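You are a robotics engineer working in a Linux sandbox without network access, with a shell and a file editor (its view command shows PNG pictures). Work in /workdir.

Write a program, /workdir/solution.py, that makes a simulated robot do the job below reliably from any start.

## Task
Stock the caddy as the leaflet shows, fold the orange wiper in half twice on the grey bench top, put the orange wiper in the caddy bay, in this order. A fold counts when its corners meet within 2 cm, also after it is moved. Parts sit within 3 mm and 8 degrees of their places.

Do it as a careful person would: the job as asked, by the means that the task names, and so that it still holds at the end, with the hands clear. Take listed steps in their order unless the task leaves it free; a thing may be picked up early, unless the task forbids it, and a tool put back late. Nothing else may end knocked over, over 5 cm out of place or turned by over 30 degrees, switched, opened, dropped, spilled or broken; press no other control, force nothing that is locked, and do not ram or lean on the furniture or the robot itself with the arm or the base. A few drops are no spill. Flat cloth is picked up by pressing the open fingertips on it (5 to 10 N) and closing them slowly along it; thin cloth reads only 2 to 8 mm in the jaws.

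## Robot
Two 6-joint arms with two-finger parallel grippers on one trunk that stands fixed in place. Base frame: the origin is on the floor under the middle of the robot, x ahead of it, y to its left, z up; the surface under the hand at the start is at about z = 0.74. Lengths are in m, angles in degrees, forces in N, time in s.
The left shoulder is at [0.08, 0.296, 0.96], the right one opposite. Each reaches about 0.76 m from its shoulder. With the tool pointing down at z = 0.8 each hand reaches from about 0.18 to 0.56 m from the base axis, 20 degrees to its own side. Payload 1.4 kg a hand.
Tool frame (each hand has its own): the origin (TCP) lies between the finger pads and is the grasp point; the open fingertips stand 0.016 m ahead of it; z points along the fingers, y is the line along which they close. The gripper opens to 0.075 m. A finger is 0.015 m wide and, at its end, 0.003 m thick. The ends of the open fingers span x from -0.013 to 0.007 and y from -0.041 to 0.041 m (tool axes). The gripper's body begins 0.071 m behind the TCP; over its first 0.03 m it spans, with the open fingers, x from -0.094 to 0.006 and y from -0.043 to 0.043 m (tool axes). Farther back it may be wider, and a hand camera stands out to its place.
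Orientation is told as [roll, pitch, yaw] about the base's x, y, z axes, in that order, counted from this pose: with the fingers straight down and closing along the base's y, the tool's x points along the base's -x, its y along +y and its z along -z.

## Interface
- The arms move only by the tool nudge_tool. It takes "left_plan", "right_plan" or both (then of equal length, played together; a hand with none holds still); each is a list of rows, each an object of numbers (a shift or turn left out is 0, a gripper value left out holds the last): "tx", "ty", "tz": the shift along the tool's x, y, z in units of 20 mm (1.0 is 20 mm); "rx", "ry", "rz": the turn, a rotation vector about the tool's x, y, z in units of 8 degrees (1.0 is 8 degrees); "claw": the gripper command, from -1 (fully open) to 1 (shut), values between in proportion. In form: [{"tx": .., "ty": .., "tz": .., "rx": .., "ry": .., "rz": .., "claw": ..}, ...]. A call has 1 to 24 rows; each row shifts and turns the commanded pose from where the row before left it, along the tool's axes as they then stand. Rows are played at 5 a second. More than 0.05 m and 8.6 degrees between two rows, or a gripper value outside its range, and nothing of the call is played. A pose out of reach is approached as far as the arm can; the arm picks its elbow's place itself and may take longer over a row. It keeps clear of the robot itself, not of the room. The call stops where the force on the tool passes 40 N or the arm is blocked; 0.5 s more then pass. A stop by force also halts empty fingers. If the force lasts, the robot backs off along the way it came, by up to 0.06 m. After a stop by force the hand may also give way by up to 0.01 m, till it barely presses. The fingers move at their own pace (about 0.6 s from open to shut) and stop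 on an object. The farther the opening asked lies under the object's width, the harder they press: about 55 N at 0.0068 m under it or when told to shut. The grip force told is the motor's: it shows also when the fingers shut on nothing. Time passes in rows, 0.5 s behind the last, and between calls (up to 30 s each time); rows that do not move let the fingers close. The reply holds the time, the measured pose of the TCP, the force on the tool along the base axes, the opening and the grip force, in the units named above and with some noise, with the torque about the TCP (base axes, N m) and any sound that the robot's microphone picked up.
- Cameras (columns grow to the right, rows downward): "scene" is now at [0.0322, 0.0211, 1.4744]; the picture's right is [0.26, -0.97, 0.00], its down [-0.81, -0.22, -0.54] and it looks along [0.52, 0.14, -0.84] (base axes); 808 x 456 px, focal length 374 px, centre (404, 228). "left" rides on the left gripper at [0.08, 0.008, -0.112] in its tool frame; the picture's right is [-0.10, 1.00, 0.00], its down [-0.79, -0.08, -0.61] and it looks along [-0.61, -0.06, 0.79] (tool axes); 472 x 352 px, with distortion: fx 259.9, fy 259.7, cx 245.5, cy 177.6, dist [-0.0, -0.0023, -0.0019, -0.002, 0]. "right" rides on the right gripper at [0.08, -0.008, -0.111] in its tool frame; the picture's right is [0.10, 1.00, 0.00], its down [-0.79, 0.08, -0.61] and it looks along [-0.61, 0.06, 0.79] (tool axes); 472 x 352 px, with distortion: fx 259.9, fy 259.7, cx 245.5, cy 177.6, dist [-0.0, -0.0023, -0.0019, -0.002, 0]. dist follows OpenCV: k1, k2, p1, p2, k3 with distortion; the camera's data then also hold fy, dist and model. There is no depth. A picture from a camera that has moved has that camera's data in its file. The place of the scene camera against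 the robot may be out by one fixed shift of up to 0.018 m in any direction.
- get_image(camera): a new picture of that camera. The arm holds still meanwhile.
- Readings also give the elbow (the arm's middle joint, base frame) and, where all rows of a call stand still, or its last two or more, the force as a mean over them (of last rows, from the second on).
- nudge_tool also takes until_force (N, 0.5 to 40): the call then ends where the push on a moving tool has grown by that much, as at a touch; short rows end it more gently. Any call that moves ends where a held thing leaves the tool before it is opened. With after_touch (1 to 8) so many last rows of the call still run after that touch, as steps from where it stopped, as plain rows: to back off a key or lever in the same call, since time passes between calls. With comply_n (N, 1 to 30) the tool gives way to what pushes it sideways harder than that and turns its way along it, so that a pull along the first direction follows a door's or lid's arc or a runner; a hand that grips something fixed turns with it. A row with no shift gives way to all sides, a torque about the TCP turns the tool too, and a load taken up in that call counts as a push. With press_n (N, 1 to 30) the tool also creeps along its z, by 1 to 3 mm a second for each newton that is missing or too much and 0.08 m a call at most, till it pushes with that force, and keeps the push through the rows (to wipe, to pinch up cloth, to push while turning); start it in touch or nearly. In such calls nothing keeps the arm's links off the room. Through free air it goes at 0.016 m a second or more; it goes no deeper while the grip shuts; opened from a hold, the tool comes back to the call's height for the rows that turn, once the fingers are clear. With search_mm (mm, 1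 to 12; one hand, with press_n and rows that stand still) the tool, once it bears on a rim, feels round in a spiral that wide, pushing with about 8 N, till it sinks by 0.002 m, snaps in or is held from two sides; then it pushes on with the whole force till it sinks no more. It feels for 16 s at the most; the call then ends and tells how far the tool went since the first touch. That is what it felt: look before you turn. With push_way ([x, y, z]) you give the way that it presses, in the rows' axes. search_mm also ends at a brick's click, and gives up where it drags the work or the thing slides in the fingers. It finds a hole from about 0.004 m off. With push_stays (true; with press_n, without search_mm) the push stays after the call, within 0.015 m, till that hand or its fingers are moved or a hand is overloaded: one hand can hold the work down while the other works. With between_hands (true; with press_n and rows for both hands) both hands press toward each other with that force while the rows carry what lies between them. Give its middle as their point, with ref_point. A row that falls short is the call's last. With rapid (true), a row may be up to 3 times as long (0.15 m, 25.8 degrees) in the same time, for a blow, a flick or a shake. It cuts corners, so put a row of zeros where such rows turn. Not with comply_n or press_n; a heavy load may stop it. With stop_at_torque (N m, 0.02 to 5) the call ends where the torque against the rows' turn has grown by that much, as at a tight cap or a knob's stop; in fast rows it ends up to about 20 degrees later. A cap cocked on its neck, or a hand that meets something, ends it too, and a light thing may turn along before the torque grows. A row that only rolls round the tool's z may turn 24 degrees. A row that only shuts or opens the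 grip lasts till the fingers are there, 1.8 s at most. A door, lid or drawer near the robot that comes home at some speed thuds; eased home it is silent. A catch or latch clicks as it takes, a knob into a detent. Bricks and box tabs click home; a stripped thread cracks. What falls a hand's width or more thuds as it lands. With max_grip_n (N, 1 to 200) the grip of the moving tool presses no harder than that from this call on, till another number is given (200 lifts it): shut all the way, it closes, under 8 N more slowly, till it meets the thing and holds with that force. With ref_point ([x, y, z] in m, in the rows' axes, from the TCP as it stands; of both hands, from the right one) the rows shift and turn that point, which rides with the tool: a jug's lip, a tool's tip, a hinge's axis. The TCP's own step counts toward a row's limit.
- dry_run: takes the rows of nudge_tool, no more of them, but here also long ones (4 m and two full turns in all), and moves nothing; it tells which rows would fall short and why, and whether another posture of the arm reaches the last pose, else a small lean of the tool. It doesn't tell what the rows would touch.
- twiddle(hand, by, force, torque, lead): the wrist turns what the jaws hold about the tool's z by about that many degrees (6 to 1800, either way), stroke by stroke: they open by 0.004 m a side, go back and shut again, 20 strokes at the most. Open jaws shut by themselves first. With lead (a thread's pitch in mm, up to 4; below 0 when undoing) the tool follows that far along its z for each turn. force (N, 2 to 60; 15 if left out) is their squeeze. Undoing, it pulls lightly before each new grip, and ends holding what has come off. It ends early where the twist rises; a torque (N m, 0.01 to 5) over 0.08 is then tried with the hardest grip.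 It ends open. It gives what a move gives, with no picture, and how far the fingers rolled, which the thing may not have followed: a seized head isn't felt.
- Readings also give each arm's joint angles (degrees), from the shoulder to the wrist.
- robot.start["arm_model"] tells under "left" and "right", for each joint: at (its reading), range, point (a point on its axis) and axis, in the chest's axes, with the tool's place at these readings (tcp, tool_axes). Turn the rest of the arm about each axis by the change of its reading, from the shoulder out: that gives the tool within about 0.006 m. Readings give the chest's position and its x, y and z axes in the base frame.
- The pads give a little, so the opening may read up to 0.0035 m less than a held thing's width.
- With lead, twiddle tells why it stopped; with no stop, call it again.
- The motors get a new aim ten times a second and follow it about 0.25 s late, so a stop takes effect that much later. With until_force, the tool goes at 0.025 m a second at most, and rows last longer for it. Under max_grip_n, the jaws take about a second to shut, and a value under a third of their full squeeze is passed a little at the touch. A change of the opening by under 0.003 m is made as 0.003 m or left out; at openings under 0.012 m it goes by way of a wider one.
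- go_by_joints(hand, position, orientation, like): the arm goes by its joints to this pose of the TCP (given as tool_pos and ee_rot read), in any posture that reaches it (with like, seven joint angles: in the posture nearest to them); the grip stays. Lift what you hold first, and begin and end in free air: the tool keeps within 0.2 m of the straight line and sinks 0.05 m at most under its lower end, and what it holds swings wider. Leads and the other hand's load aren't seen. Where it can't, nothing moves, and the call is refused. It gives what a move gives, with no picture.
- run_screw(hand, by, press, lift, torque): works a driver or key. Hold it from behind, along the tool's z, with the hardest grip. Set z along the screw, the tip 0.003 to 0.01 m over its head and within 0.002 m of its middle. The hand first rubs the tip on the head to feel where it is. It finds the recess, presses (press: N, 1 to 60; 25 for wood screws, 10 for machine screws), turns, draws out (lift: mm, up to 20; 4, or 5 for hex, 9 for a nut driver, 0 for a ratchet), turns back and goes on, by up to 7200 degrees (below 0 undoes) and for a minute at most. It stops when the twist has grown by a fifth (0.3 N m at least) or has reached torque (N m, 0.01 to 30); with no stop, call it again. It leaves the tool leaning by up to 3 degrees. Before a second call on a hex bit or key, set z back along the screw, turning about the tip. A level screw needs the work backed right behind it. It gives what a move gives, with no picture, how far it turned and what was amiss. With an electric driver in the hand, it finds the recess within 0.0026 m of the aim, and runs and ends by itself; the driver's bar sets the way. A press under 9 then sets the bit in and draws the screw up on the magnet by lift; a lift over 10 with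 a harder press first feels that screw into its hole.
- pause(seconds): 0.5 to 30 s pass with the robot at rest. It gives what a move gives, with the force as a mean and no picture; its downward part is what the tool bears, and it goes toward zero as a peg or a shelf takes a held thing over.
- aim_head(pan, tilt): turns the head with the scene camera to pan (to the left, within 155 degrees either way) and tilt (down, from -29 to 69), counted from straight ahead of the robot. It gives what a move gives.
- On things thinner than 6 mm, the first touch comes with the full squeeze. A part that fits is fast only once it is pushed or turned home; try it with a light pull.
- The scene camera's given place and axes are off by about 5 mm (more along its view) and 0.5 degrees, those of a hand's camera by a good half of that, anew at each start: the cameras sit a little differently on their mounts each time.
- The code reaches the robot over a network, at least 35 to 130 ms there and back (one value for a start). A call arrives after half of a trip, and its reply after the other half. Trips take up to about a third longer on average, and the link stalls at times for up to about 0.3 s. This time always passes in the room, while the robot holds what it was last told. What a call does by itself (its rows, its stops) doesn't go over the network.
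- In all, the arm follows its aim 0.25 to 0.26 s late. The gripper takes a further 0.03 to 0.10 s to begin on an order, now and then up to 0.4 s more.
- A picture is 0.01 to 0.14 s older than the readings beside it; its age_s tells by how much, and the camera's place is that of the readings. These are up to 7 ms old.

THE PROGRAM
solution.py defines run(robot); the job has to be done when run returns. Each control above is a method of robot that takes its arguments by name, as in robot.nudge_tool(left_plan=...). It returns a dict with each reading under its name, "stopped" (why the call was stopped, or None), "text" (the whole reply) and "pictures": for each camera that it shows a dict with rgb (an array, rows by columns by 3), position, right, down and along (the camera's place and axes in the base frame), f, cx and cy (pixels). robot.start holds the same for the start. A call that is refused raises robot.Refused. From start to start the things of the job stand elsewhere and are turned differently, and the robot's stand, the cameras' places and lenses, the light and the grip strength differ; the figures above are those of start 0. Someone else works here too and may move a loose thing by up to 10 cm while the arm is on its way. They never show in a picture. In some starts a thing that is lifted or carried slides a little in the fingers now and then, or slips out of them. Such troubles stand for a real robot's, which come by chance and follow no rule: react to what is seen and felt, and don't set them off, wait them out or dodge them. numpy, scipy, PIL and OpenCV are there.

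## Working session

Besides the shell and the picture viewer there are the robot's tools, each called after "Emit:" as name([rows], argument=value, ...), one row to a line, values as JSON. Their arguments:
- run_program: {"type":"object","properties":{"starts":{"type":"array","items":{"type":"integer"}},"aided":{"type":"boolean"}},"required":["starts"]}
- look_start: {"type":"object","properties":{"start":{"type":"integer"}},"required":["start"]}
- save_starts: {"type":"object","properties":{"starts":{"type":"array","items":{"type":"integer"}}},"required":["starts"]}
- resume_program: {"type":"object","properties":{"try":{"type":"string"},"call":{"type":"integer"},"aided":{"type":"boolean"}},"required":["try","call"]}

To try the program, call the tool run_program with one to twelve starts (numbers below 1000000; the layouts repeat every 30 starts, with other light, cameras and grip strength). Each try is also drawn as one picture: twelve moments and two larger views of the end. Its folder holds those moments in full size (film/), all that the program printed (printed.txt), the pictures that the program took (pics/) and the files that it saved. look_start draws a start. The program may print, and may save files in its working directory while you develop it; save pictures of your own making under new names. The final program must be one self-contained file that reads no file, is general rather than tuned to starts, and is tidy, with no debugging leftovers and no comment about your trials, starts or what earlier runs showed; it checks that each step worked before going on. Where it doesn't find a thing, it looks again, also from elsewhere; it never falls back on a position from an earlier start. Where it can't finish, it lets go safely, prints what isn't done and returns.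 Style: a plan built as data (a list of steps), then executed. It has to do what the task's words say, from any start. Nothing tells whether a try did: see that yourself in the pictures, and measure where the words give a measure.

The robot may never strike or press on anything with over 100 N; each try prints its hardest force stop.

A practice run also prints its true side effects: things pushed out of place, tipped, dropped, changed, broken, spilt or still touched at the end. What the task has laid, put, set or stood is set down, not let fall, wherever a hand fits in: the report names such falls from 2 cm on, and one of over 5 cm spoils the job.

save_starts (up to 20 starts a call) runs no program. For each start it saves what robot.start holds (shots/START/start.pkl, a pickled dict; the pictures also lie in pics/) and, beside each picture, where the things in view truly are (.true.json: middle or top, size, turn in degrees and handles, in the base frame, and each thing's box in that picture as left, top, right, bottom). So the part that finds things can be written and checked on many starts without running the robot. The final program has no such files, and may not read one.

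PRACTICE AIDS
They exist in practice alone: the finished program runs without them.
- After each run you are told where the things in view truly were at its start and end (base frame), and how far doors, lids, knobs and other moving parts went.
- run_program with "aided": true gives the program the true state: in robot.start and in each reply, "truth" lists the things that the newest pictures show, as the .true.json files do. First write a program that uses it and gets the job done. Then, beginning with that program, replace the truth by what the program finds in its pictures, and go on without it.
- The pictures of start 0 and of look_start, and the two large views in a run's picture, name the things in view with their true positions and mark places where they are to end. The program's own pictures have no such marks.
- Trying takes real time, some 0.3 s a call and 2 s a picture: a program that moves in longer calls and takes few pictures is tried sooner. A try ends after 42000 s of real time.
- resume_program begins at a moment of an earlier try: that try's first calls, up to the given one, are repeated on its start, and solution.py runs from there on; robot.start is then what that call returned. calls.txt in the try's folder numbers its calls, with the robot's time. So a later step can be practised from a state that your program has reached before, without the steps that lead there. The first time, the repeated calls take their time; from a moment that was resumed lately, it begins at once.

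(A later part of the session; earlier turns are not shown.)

```bash
cd /workdir/dev; grep -E "sight [0-9]+ loupe" ../runs/196_start25/log.txt | sed -E 's/^\[[0-9]+s (c[0-9]+) t[0-9.]+\]/\1/' | grep -vE "[0-9]{3}\.[0-9 ]" ; echo; grep -E "sight [0-9]+ loupe" ../runs/196_start22/log.txt | sed -E 's/^\[[0-9]+s (c[0-9]+) t[0-9.]+\]/\1/' | grep -vE "[0-9]{3}\.[0-9 ]" | head -30; grep -n loupe -A2 src/25_things.py; python3 full.py 3 1 196_start25:69,145,146 196_start22:75,76,77,78,80,82
```

```text
c68 sight 32 loupe [0.64 0.9 ] err [-2.   3.3 -0.5] tilt 0.0 0
c211 sight 69 loupe [0.35 0.42] err [-2.6  2.1 -0. ] tilt 0.1 0
c241 sight 84 loupe [0.71 0.38] err [-30.8   4.8  -8.1] tilt 88.4 0
c248 sight 87 loupe [0.51 0.12] err [-37.4  35.2  -9. ] tilt 90.0 0
c278 sight 102 loupe [0.71 0.42] err [-30.2   3.7  -8.6] tilt 89.3 0
c285 sight 105 loupe [0.54 0.36] err [-32.9  44.   -8.2] tilt 88.4 0
c319 sight 122 loupe [0.65 0.26] err [ 7.5 13.3 -9.2] tilt 90.5 0
c348 sight 136 loupe [0.14 0.36] err [ 30.6 -63.5  -0. ] tilt 0.0 0
c354 sight 139 loupe [0.5  0.35] err [-29.1  81.5  -8.7] tilt 89.4 0
c360 sight 142 loupe [0.67 0.87] err [-2.1  3.1 -0.5] tilt 0.0 0
c362 sight 143 loupe [0.34 0.52] err [-2.7  1.5 -0.1] tilt 0.0 0
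c364 sight 144 loupe [0.31 0.58] err [-1.4 -0.3 -0.3] tilt 0.2 0
c406 sight 155 loupe [0.51 0.32] err [-11.8   2.4  19.1] tilt 0.0 0
c408 sight 156 loupe [0.44 0.5 ] err [-7.5 -0.3 18.9] tilt 0.0 0
c410 sight 157 loupe [0.43 0.44] err [-17.9   6.7  18.9] tilt 0.0 0
c418 sight 161 loupe [0.69 0.6 ] err [-12.6  15.4  18.6] tilt 0.0 0
c420 sight 162 loupe [0.49 0.5 ] err [-7.9 15.4 19. ] tilt 0.0 0
c422 sight 163 loupe [0.23 0.34] err [-12.6  14.3  19. ] tilt 0.0 0
c424 sight 164 loupe [0.65 0.46] err [-18.9  25.4  18.7] tilt 0.0 0
c426 sight 165 loupe [0.54 0.4 ] err [-5.6  2.5 19.1] tilt 0.0 0
c428 sight 166 loupe [0.45 0.33] err [ 7.6  0.6 19.3] tilt 0.0 0
c434 sight 169 loupe [0.67 0.35] err [-10.7  24.5  18.7] tilt 0.0 0
c448 sight 176 loupe [0.6  0.28] err [ 9.7 15.8 18.9] tilt 0.0 0
c455 sight 179 loupe [0.34 0.42] err [19.3 -9.5 19.1] tilt 0.0 0

c55 sight 26 loupe [0.42 0.77] err [-1.   1.8 -0.3] tilt 0.1 0
c211 sight 67 loupe [0.5  0.77] err [-1.   1.  -0.4] tilt 0.1 0
c213 sight 68 loupe [0.54 0.76] err [-1.3  0.8 -0.5] tilt 0.0 0
c258 sight 80 loupe [0.49 0.35] err [-7.7  1.9 19. ] tilt 0.0 0
c260 sight 81 loupe [0.35 0.48] err [-6.7 -1.1 19. ] tilt 0.0 0
c262 sight 82 loupe [0.43 0.53] err [-6.2  1.7 19. ] tilt 0.0 0
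c270 sight 86 loupe [0.62 0.3 ] err [-14.3  16.4  18.7] tilt 0.0 0
c272 sight 87 loupe [0.13 0.27] err [18.6  8.7 18.9] tilt 0.0 0
c274 sight 88 loupe [0.21 0.22] err [14.8 87.1 19.1] tilt 0.0 0
c276 sight 89 loupe [0.46 0.1 ] err [-4.5 -1.6 18.9] tilt 0.0 0
c288 sight 95 loupe [0.75 0.38] err [ 8.9 16.  19. ] tilt 0.0 0
c309 sight 105 loupe [0.51 0.42] err [-7.6  1.1 18.9] tilt 0.0 0
c311 sight 106 loupe [0.34 0.52] err [-7.2 -0.6 18.9] tilt 0.0 0
c313 sight 107 loupe [0.43 0.42] err [-6.4  1.5 19. ] tilt 0.0 0
c321 sight 111 loupe [0.62 0.33] err [-16.2  16.7  18.8] tilt 0.0 0
c323 sight 112 loupe [0.12 0.25] err [19.8  8.7 18.9] tilt 0.0 0
c325 sight 113 loupe [0.24 0.18] err [15.2 87.2 19.2] tilt 0.0 0
c327 sight 114 loupe [0.44 0.12] err [-5.1 -3.5 18.8] tilt 0.0 0
c329 sight 115 loupe [0.57 0.28] err [ -6.8 -42.1   9.5] tilt 90.9 0
c341 sight 121 loupe [0.69 0.43] err [-18.9  28.6  18.2] tilt 0.0 0
c345 sight 123 loupe [0.75 0.48] err [ 7.3 19.  18.9] tilt 0.0 0
c347 sight 124 loupe [0.43 0.47] err [-6.  19.6 18.9] tilt 0.0 0
c349 sight 125 loupe [0.6  0.57] err [ 3.6 24.2 18.9] tilt 0.0 0
c351 sight 126 loupe [0.44 0.62] err [ 5.7 22.7 19. ] tilt 0.0 0
c353 sight 127 loupe [0.3  0.41] err [ 4.4 25.3 18.9] tilt 0.0 0
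c357 sight 129 loupe [0.45 0.32] err [-11.3   1.9  19. ] tilt 0.0 0
c359 sight 130 loupe [0.49 0.47] err [-6.7 -0.1 19.1] tilt 0.1 0
c361 sight 131 loupe [0.45 0.42] err [-17.9   4.7  18.9] tilt 0.0 0
c369 sight 135 loupe [0.61 0.45] err [-16.8  15.9  18.8] tilt 0.0 0
c371 sight 136 loupe [0.13 0.26] err [16.9  7.6 18.8] tilt 0.0 0
94:    Kind("loupe", 4, 1, 2, 0.0137, body("black", 12, 40) + ((42, 11, "black"), (42, 0, "lens"))),
95-    Kind("no-go gauge", 5, 1, 3, 0.0097, gauge("red")),
96-    Kind("bristle brush", 5, 1, 4, 0.0118, brush("purple", "beige")),
```

View /workdir/view/v.png

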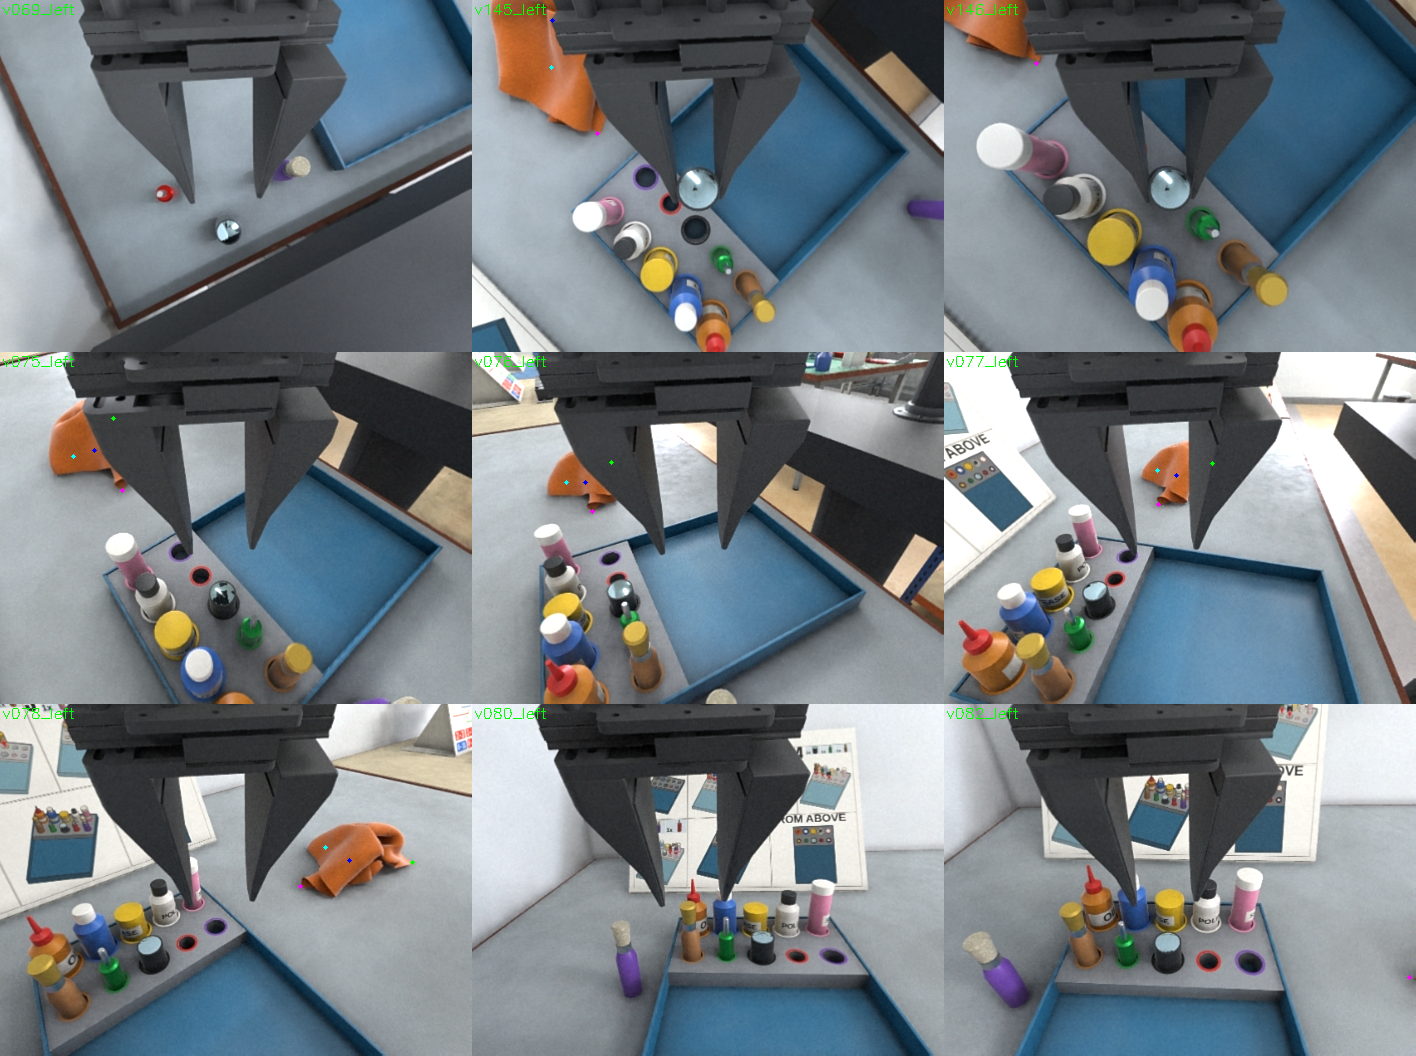

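```bash
cd /workdir/dev; cat > p2.py <<'E'
from ed import *
sub(ST,'min(0.007 + 0.001 * count, 0.012)','min(0.007 + 0.001 * count, 0.009)')
between(SV,'def find_parts(','def hidden_for(','''def find_parts(view, room, lying):
    """The missing parts that a view shows, standing or lying; what fits best is taken first and is not taken for anything else."""
    maps, (places, allowed) = paints_of(view), open_places(view, room)
    found, hidden = {}, cover(view, room.parts.values())
    options = [part for kind in missing_kinds(room) for part in likely_parts(maps, kind, places, allowed, lying, hidden)]
    while options:
        scores = [match_part(maps, part.kind, part.foot[None], part.axis, hidden)[0] for part in options]
        best = options[np.argmax(scores)]
        dbg('find', view.n, lying, best.kind.name, best.foot, round(max(scores), 2))  #dbg
        if max(scores) < GOOD_MATCH:
            break
        found[best.kind] = best
        hidden = cover(view, [*room.parts.values(), *found.values()], grow=1)
        options = [part for part in options if part.kind != best.kind and best.distance(part.middle) > 0]
    return found


''')
between(SV,'def shows(','def sight_part(','''def shows(view, room, part):
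    """Whether enough of a part's place is in a hand's picture, and not end on, to tell if the part is there."""
    points, sight = part_outline(part, view)[0], part.middle - view.eye
    points = points[points[:, 2] > DECK_Z] if part.seated else points
    return np.linalg.norm(sight) < CLOSE_BY and abs(unit(sight) @ part.axis) < 0.97 and hidden_for(view, room, part)(points).mean() < 0.35


''')
between(SV,'def look_at(','def missing_kinds(','''def look_at(rig, room, targets, eyes):
    """A free, slanting picture from close by of the first target and of as many others as may be, from a new side; or None."""
    others = [part for part in room.parts.values() if 0 < part.distance(targets[0]) < 0.1]

    def merit(pose):
        back = unit(carry(pose, CAMERA_PLACE) - targets[0])
        blocked = any(part.distance(targets[0] + np.outer(np.arange(0.02, 0.11, 0.01), back)).min() < 0.008 for part in others)
        return (in_sight(pose, targets).sum() - gap(rig.arms[PART_HAND].pose, pose)[1] / 40 - 25 * max(back[2] - 0.82, 0) - 3 * blocked
                - sum(max(1 - abs(wrapped(heading_of(back) - heading_of(earlier - targets[0]))) / 45, 0) for earlier in eyes) * 5)

    pose = max(viewpoints(room, PART_HAND, targets[0]), default=None, key=merit)
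    if pose is not None:
        travel(rig, room, {PART_HAND: pose}, height=BENCH_Z + 0.16, rest=1)
        eyes.append(carry(pose, CAMERA_PLACE))
        return rig.look(PART_HAND)


''')
between(SV,'def inspect_parts(','def resight_caddy(','''def inspect_parts(rig, room, eyes=()):
    """Look from close by, and not from eyes, at the parts that are not sure; forget those that do not show.

    From one side a lying part may look like a standing one, so after trouble a loose part has to show from two.
    """
    eyes, failures, glimpsed = list(eyes), [], set()
    while unsure := sorted((part for part in room.parts.values() if not part.sure), key=lambda part: part.foot[0]):
        view = look_at(rig, room, np.array([part.middle for part in unsure]), eyes)
        for part in filter(partial(shows, view, room), unsure) if view else ():
            seen, merit = sight_part(view, room, part, 0.004 if part.seated else 0.016)
            if merit > CERTAIN and (part.seated or not room.troubled) or merit > FAIR and part.kind in glimpsed:
                room.parts[part.kind] = seen if not part.seated else replace(part, sure=True)
            elif merit > FAIR:
                glimpsed.add(part.kind)
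        if not room.parts[unsure[0].kind].sure:
            failures.append(unsure[0].kind)
            if failures.count(unsure[0].kind) == 3:
                del room.parts[unsure[0].kind]


def search_bench(rig, room):
    """Go over the bench with the hand's camera as long as parts are missing."""
    unseen = Chart((room.front + 0.04, -0.15), (room.caddy[0, 3] + 0.3, room.wall - 0.06), 0.07).points(BENCH_Z).reshape(-1, 3)
    unseen = unseen[np.argsort(np.linalg.norm(unseen - room.last_hold, axis=1))]
    while missing_kinds(room) and len(unseen):
        view, unseen = look_at(rig, room, unseen, []), unseen[1:]
        if view:
            unseen = unseen[~in_sight(view.tool, unseen)]
            sightings = [sight_part(view, room, part, 0.004) for lying in (False, True) for part in find_parts(view, room, lying).values()]
            room.parts |= {seen.kind: replace(seen, sure=False) for seen, merit in sorted(sightings, key=lambda each: each[1]) if merit > FAIR}
            inspect_parts(rig, room)


''')
between(SV,'    shifts = Chart((-0.008,)','    search_bench(rig, room)\n','''    for part in room.parts.values():
        shifts = Chart((-4, -4), (4, 4), 1).points(0).reshape(-1, 3) * (0.0005 if part.seated else 0.002)
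        part.sure = best_match(paints_of(view), part, shifts, [part.axis], hidden_for(view, room, part))[1] > GOOD_MATCH
    seats = [kind.seat(room.caddy) for kind in missing_kinds(room)]
    room.parts |= {seat.kind: seat for seat in seats if np.linalg.norm((seat.foot - room.last_hold)[:2]) < 0.03}
    inspect_parts(rig, room)
    for lying in (False, True):
        room.parts |= find_parts(view, room, lying)
        inspect_parts(rig, room)
''')
sub('40_room.py','    just_surveyed: bool = True\n','    just_surveyed: bool = True\n    troubled: bool = False\n')
sub(ST,'''    arm = rig.arms[PART_HAND]
    if room.held:
        set_jaws''','''    arm, room.troubled = rig.arms[PART_HAND], True
    if room.held:
        set_jaws''')
sub(ST,'    survey_room(rig, room)\n\n\n\n','    survey_room(rig, room)\n\n\n')
sub(ST,'''def regain_parts(''','''def is_stocked(rig, room):
    return all(is_seated(kind, rig, room) for kind in KINDS)


def regain_parts(''')
sub(R,'''    return [
        Step("find the parts", survey_room, lambda rig, room: not missing_kinds(room), regain_parts, tries=2),
        *(Step(f"put the {kind.name} into its socket", partial(stock, kind), partial(is_seated, kind), regain_parts, tries=5) for kind in KINDS),
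        Step("free the hands", free_hands, lambda rig, room: not room.held, regain_parts, tries=3),
''','''    stocking = [Step(f"put the {kind.name} into its socket", partial(stock, kind), partial(is_seated, kind), regain_parts, tries=6) for kind in KINDS]
    return [
        Step("find the parts", survey_room, lambda rig, room: not missing_kinds(room), regain_parts, tries=2),
        *stocking,
        Step("see that the caddy is stocked", survey_room, is_stocked, regain_parts, tries=3, back_to=stocking[0].name),
        Step("free the hands", free_hands, lambda rig, room: not room.held, regain_parts, tries=3),
''')
E
python3 p2.py; python3 build.py; grep -n "sure" src/25_things.py; sed -n '/^class Chart/,/^def /p' src/20_view.py; cat > a21.py <<'E'
"""merits of seated sightings in hand views, by truth"""
import sys,glob,pickle
from lib import *
from multiprocessing import Pool
def job(R):
    out=[]
    caddy=pickle.load(open(glob.glob(R+'/s*_cal.pkl')[0],'rb'))['caddy']
    for f in sorted(glob.glob(R+'/v*left.pkl'))[28:110:1]:
        v=load_view(f)
        if v.opening<0.02: continue
        room=dev_room(caddy,{})
        st={k:(np.linalg.norm((np.array(t['centre'])-k.seat(caddy).middle))<0.012 and t['centre'][2]-k.seat(caddy).middle[2]<0.003) for k in KINDS if (t:=v.truth.get(k.name))}
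        if any(t['centre'][2]-k.seat(caddy).middle[2]>0.022 for k in KINDS if (t:=v.truth.get(k.name))): continue
        room.parts={k:k.seat(caddy) for k in st if st[k]}
        for k in KINDS:
            if k.name not in ('loupe','grease pot','go gauge') or k not in st: continue
            p=k.seat(caddy)
            if shows(v,room,p) and (st[k] and k.name=='loupe' or hash(f)%4==0): out.append((k.name,st[k],sight_part(v,room,p,0.004)[1],f))
    return out
Rs=sorted(glob.glob('../runs/196*'))
with Pool(2) as P: res=sum(P.map(job,Rs),[])
for k in ('loupe','grease pot','go gauge'):
    a=np.array([r[2] for r in res if r[0]==k and r[1]]); b=np.array([r[2] for r in res if r[0]==k and not r[1]])
    print(k,len(a),np.round(np.percentile(a,[0,5,20,50]),2),len(b),np.round(np.percentile(b,[50,95,100]),2))
E
time python3 a21.py
```

```text
102:    """Where a part is: the middle of its foot and the unit vector toward its top; sure if seen from close by."""
108:    sure: bool = False
class Chart:
    """A level grid of cells; rows run along the base's x, columns along its y."""

    def __init__(self, low, high, cell):
        self.low, self.cell = np.array(low[:2], float), cell
        self.shape = tuple(np.ceil((np.array(high[:2]) - self.low) / cell).astype(int) + 1)

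    def points(self, z):
        places = self.place(np.moveaxis(np.indices(self.shape), 0, -1))
        return np.concatenate([places, np.full(self.shape + (1,), z)], -1)

    def place(self, cells):
        return self.low + np.asarray(cells) * self.cell

    def cells(self, points):
        return (np.asarray(points)[..., :2] - self.low) / self.cell

    def read(self, values, points, outside=0.0):
        cells = np.moveaxis(self.cells(points), -1, 0)
        return ndimage.map_coordinates(values.astype(float), cells, order=1, cval=outside)


def blurred(image, sigma):
sight /v050_left.pkl grease pot [-0.02  0.2 ]
sight /v050_left.pkl go gauge [0.13 0.29]
sight /v050_left.pkl loupe [0.44 0.24]
sight /v060_left.pkl grease pot [0.59 0.57]
sight /v060_left.pkl loupe [0.12 0.1 ]
sight /v070_left.pkl grease pot [0.62 0.8 ]
sight /v070_left.pkl go gauge [0.16 0.4 ]
sight /v070_left.pkl loupe [0.25 0.15]
sight /v080_left.pkl grease pot [0.64 0.83]
sight /v080_left.pkl go gauge [0.77 0.67]
sight /v080_left.pkl loupe [0.62 0.7 ]
sight /v085_left.pkl loupe [0.38 0.72]
sight /v086_left.pkl loupe [0.6  0.52]
sight /v087_left.pkl loupe [0.61 0.52]
sight /v090_left.pkl loupe [0.41 0.5 ]
sight /v055_left.pkl go gauge [0.12 0.33]
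sight /v055_left.pkl loupe [0.29 0.3 ]
sight /v061_left.pkl go gauge [0.   0.18]
sight /v067_left.pkl grease pot [0.72 0.82]
sight /v067_left.pkl go gauge [0.74 0.9 ]
sight /v067_left.pkl loupe [0.48 0.28]
sight /v073_left.pkl loupe [0.69 0.52]
sight /v078_left.pkl loupe [0.45 0.7 ]
sight /v079_left.pkl loupe [0.76 0.56]
sight /v080_left.pkl loupe [0.74 0.43]
sight /v084_left.pkl loupe [0.46 0.55]
sight /v059_left.pkl go gauge [0.1  0.35]
sight /v073_left.pkl grease pot [0.63 0.68]
sight /v073_left.pkl go gauge [0.79 0.55]
sight /v073_left.pkl loupe [0.38 0.38]
sight /v089_left.pkl grease pot [0.59 0.82]
sight /v089_left.pkl go gauge [0.77 0.92]
sight /v089_left.pkl loupe [0.4  0.39]
sight /v090_left.pkl grease pot [0.68 0.8 ]
sight /v090_left.pkl go gauge [0.79 0.77]
sight /v090_left.pkl loupe [0.14 0.22]
sight /v094_left.pkl grease pot [0.73 0.68]
sight /v094_left.pkl loupe [0.22 0.3 ]
sight /v096_left.pkl go gauge [0.77 0.82]
sight /v096_left.pkl loupe [0.4  0.12]
sight /v112_left.pkl grease pot [0.72 0.65]
sight /v112_left.pkl loupe [0.21 0.22]
sight /v128_left.pkl grease pot [0.56 0.82]
sight /v128_left.pkl go gauge [0.79 0.92]
sight /v128_left.pkl loupe [0.4  0.39]
sight /v054_left.pkl grease pot [0.54 0.83]
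sight /v054_left.pkl go gauge [0.18 0.47]
sight /v054_left.pkl loupe [0.46 0.26]
sight /v095_left.pkl go gauge [0.28 0.55]
sight /v095_left.pkl loupe [0.08 0.28]
sight /v101_left.pkl loupe [0.22 0.6 ]
sight /v102_left.pkl loupe [0.44 0.57]
sight /v103_left.pkl loupe [0.37 0.7 ]
sight /v106_left.pkl grease pot [0.81 0.75]
sight /v106_left.pkl loupe [-0.06  0.57]
sight /v107_left.pkl loupe [0.29 0.57]
sight /v108_left.pkl grease pot [0.5  0.48]
sight /v108_left.pkl go gauge [0.15 0.42]
sight /v108_left.pkl loupe [0.47 0.52]
sight /v112_left.pkl loupe [0.24 0.45]
sight /v048_left.pkl loupe [0.18 0.25]
sight /v049_left.pkl grease pot [0.53 1.  ]
sight /v049_left.pkl go gauge [-0.04  0.3 ]
sight /v049_left.pkl loupe [0.41 0.33]
sight /v071_left.pkl loupe [0.61 0.57]
sight /v073_left.pkl loupe [0.69 0.32]
sight /v076_left.pkl loupe [0.46 0.6 ]
sight /v081_left.pkl loupe [0.43 0.4 ]
sight /v045_left.pkl go gauge [0.06 0.23]
sight /v045_left.pkl loupe [0.5  0.25]
sight /v053_left.pkl loupe [0.19 0.2 ]
sight /v056_left.pkl go gauge [-0.    0.52]
sight /v056_left.pkl loupe [0.42 0.27]
sight /v075_left.pkl grease pot [0.69 0.85]
sight /v075_left.pkl go gauge [0.8 0.7]
sight /v075_left.pkl loupe [0.6  0.72]
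sight /v080_left.pkl loupe [0.44 0.72]
sight /v081_left.pkl loupe [0.73 0.6 ]
sight /v082_left.pkl loupe [0.68 0.39]
sight /v085_left.pkl grease pot [0.64 0.85]
sight /v085_left.pkl go gauge [0.76 0.74]
sight /v085_left.pkl loupe [0.41 0.65]
sight /v059_left.pkl grease pot [0.64 0.76]
sight /v059_left.pkl go gauge [0.16 0.38]
sight /v059_left.pkl loupe [0.38 0.2 ]
sight /v077_left.pkl loupe [0.58 0.5 ]
sight /v078_left.pkl loupe [0.79 0.68]
sight /v079_left.pkl loupe [0.44 0.6 ]
sight /v080_left.pkl loupe [0.56 0.76]
sight /v082_left.pkl loupe [0.7 0.4]
sight /v087_left.pkl loupe [0.64 0.55]
sight /v088_left.pkl loupe [0.64 0.53]
sight /v095_left.pkl grease pot [0.61 0.76]
sight /v095_left.pkl go gauge [0.72 0.71]
sight /v095_left.pkl loupe [0.19 0.62]
sight /v096_left.pkl loupe [0.4  0.56]
sight /v072_left.pkl loupe [0.64 0.53]
sight /v077_left.pkl grease pot [0.7 0.8]
sight /v077_left.pkl go gauge [0.7  0.72]
sight /v077_left.pkl loupe [0.44 0.7 ]
sight /v078_left.pkl loupe [0.64 0.49]
sight /v079_left.pkl loupe [0.65 0.54]
sight /v082_left.pkl loupe [0.34 0.52]
sight /v066_left.pkl grease pot [0.68 0.62]
sight /v066_left.pkl go gauge [0.68 0.79]
sight /v066_left.pkl loupe [0.41 0.3 ]
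sight /v075_left.pkl loupe [0.14 0.65]
sight /v076_left.pkl grease pot [0.58 0.57]
sight /v076_left.pkl loupe [0.54 0.68]
sight /v077_left.pkl grease pot [0.63 0.75]
sight /v077_left.pkl go gauge [0.81 0.77]
sight /v077_left.pkl loupe [0.67 0.65]
sight /v078_left.pkl loupe [0.57 0.6 ]
sight /v080_left.pkl loupe [0.6  0.57]
sight /v081_left.pkl loupe [0.48 0.71]
sight /v082_left.pkl loupe [0.59 0.57]
sight /v083_left.pkl loupe [0.65 0.62]
sight /v084_left.pkl loupe [0.57 0.57]
sight /v085_left.pkl loupe [0.64 0.65]
sight /v086_left.pkl loupe [0.72 0.65]
sight /v087_left.pkl loupe [0.6  0.57]
sight /v090_left.pkl grease pot [0.69 0.57]
sight /v095_left.pkl loupe [0.72 0.68]
sight /v105_left.pkl grease pot [0.6 0.9]
sight /v105_left.pkl go gauge [0.77 0.88]
sight /v105_left.pkl loupe [0.6  0.61]
sight /v106_left.pkl loupe [0.52 0.67]
sight /v107_left.pkl loupe [0.59 0.57]
sight /v108_left.pkl loupe [0.64 0.6 ]
sight /v109_left.pkl loupe [0.58 0.55]
sight /v110_left.pkl loupe [0.65 0.62]
sight /v111_left.pkl loupe [0.74 0.65]
sight /v112_left.pkl loupe [0.59 0.57]
sight /v118_left.pkl go gauge [0.71 0.88]
sight /v121_left.pkl loupe [0.8  0.45]
sight /v123_left.pkl loupe [0.72 0.65]
sight /v124_left.pkl go gauge [0.58 0.85]
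sight /v124_left.pkl loupe [0.47 0.6 ]
sight /v125_left.pkl loupe [0.61 0.45]
sight /v126_left.pkl grease pot [0.63 0.76]
sight /v126_left.pkl go gauge [0.79 0.72]
sight /v126_left.pkl loupe [0.58 0.6 ]
sight /v052_left.pkl grease pot [0.61 0.8 ]
sight /v061_left.pkl go gauge [-0.08  0.44]
sight /v062_left.pkl grease pot [0.42 0.88]
sight /v062_left.pkl go gauge [-0.09  0.28]
sight /v062_left.pkl loupe [0.3  0.37]
sight /v070_left.pkl loupe [0.66 0.7 ]
sight /v072_left.pkl loupe [0.68 0.45]
sight /v075_left.pkl loupe [0.46 0.65]
sight /v076_left.pkl loupe [0.74 0.57]
sight /v077_left.pkl loupe [0.73 0.46]
sight /v080_left.pkl loupe [0.39 0.72]
sight /v060_left.pkl grease pot [0.56 0.75]
sight /v060_left.pkl go gauge [0.13 0.42]
sight /v060_left.pkl loupe [0.51 0.34]
sight /v061_left.pkl go gauge [-0.02  0.52]
sight /v064_left.pkl grease pot [0.59 0.8 ]
sight /v064_left.pkl go gauge [0.21 0.34]
sight /v064_left.pkl loupe [0.32 0.2 ]
sight /v077_left.pkl loupe [0.52 0.68]
sight /v079_left.pkl loupe [0.58 0.58]
sight /v082_left.pkl loupe [0.38 0.57]
sight /v084_left.pkl go gauge [0.57 0.51]
sight /v084_left.pkl loupe [0.52 0.5 ]
sight /v088_left.pkl loupe [0.45 0.57]
sight /v104_left.pkl grease pot [0.04 0.2 ]
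sight /v109_left.pkl grease pot [-0.02  0.2 ]
sight /v119_left.pkl grease pot [-0.03  0.25]
sight /v119_left.pkl go gauge [0.75 0.83]
sight /v119_left.pkl loupe [0.47 0.25]
sight /v124_left.pkl loupe [0.58 0.5 ]
sight /v125_left.pkl go gauge [0.66 0.72]
sight /v126_left.pkl loupe [0.66 0.58]
sight /v129_left.pkl loupe [0.48 0.57]
loupe 80 [0.   0.59 0.67 0.75] 25 [0.39 0.51 0.51]
grease pot 29 [0.63 0.75 0.87 0.99] 4 [0. 0. 0.]
go gauge 20 [0.68 0.78 0.93 1.  ] 17 [0.37 0.55 0.63]
real	0m9.471s
user	0m14.797s
sys	0m0.688s
```

```bash
cd /workdir/dev; python3 - <<'E'
from ed import *
sub('35_parts.py','max(free.sum(), 40)','max(free.sum(), min(len(free) / 2, 40))')
E
./B.sh plan.py '((3,22,25,26,0,1,2,4,5,6,7,8),1200)' 25 none.py; grep -n "def dbg_step" -A22 dbg.py; grep -n "def dbg_plies" -A12 dbg.py
```

```text
118:def dbg_step(step,rig,room):
119-    _D.tag=_TAGS.get(step.name,step.name.replace('put the ','').replace(' into its socket','').replace(' ','_'))
120-    if _D.time>getattr(_D,'until',1e9) and (_D.tag=='spread' or _D.time>_D.until+250): raise TimeUp()
121-def dbg_result(step,room,ok):
122-    dbg('RESULT',room.goes[-1].replace(' ','') if _D.tag=='spread' and room.goes else _D.tag,ok)
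95:def dbg_plies(hem,seen,corners,misses,worst,room):
96-    c=W('_'); n=_D.n-len(seen); tops={h:s[0] for h,s in seen.items()}; z=tops['left'][2]
97-    txt={h:f'{h[0]}:{"TIP" if corners[h] is not tops[h] else ""} miss {fmt(misses[h][:2])} tip {fmt((seen[h][1]-tops[h])[:2])}' for h in tops}
98-    if c is None or not hasattr(_D,'ids'): dbg('PLIES',n,round(1e3*worst),*txt.values()); return
99-    c=c[_D.ids]; T={'left':c[1],'right':c[2]} if len(tops)==2 else {'left':c[3]}; L={'left':c[0],'right':c[3]}
100-    dbg('PLIES',n,*[txt[h]+f' toperr {fmt((tops[h]-T[h])[:2])} lowerr {h in room.lowest and fmt((room.lowest[h]-L[h])[:2])}' for h in tops]); ST('look')
101-    if len(tops)==2: dbg_save('plies',hem={h:at_height(p,z) for h,p in hem.corners.items()},lower=L,top=T,all=c,z=z,views={h:n+k for k,h in enumerate(tops)})
102-    else: dbg_save('stack',view=n,all=c,corner=hem.corners['left'],ways=np.array([hem.inward,hem.along]),top=tops['left'],tip=seen['left'][1],low=room.lowest.get('left'))
103-def dbg_behind(view,places):
104-    c=W('_'); dbg('BEHIND',view.n,round(float(view.sample(view.project(places), wiper_cover(view)).mean()),2),'' if c is None or not hasattr(_D,'ids') else np.round(1e3*(c[_D.ids,2]-BENCH_Z)))
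105-def dbg_flat():
106-    c=W('flat')
107-    if c is not None: order_corners(c)
```

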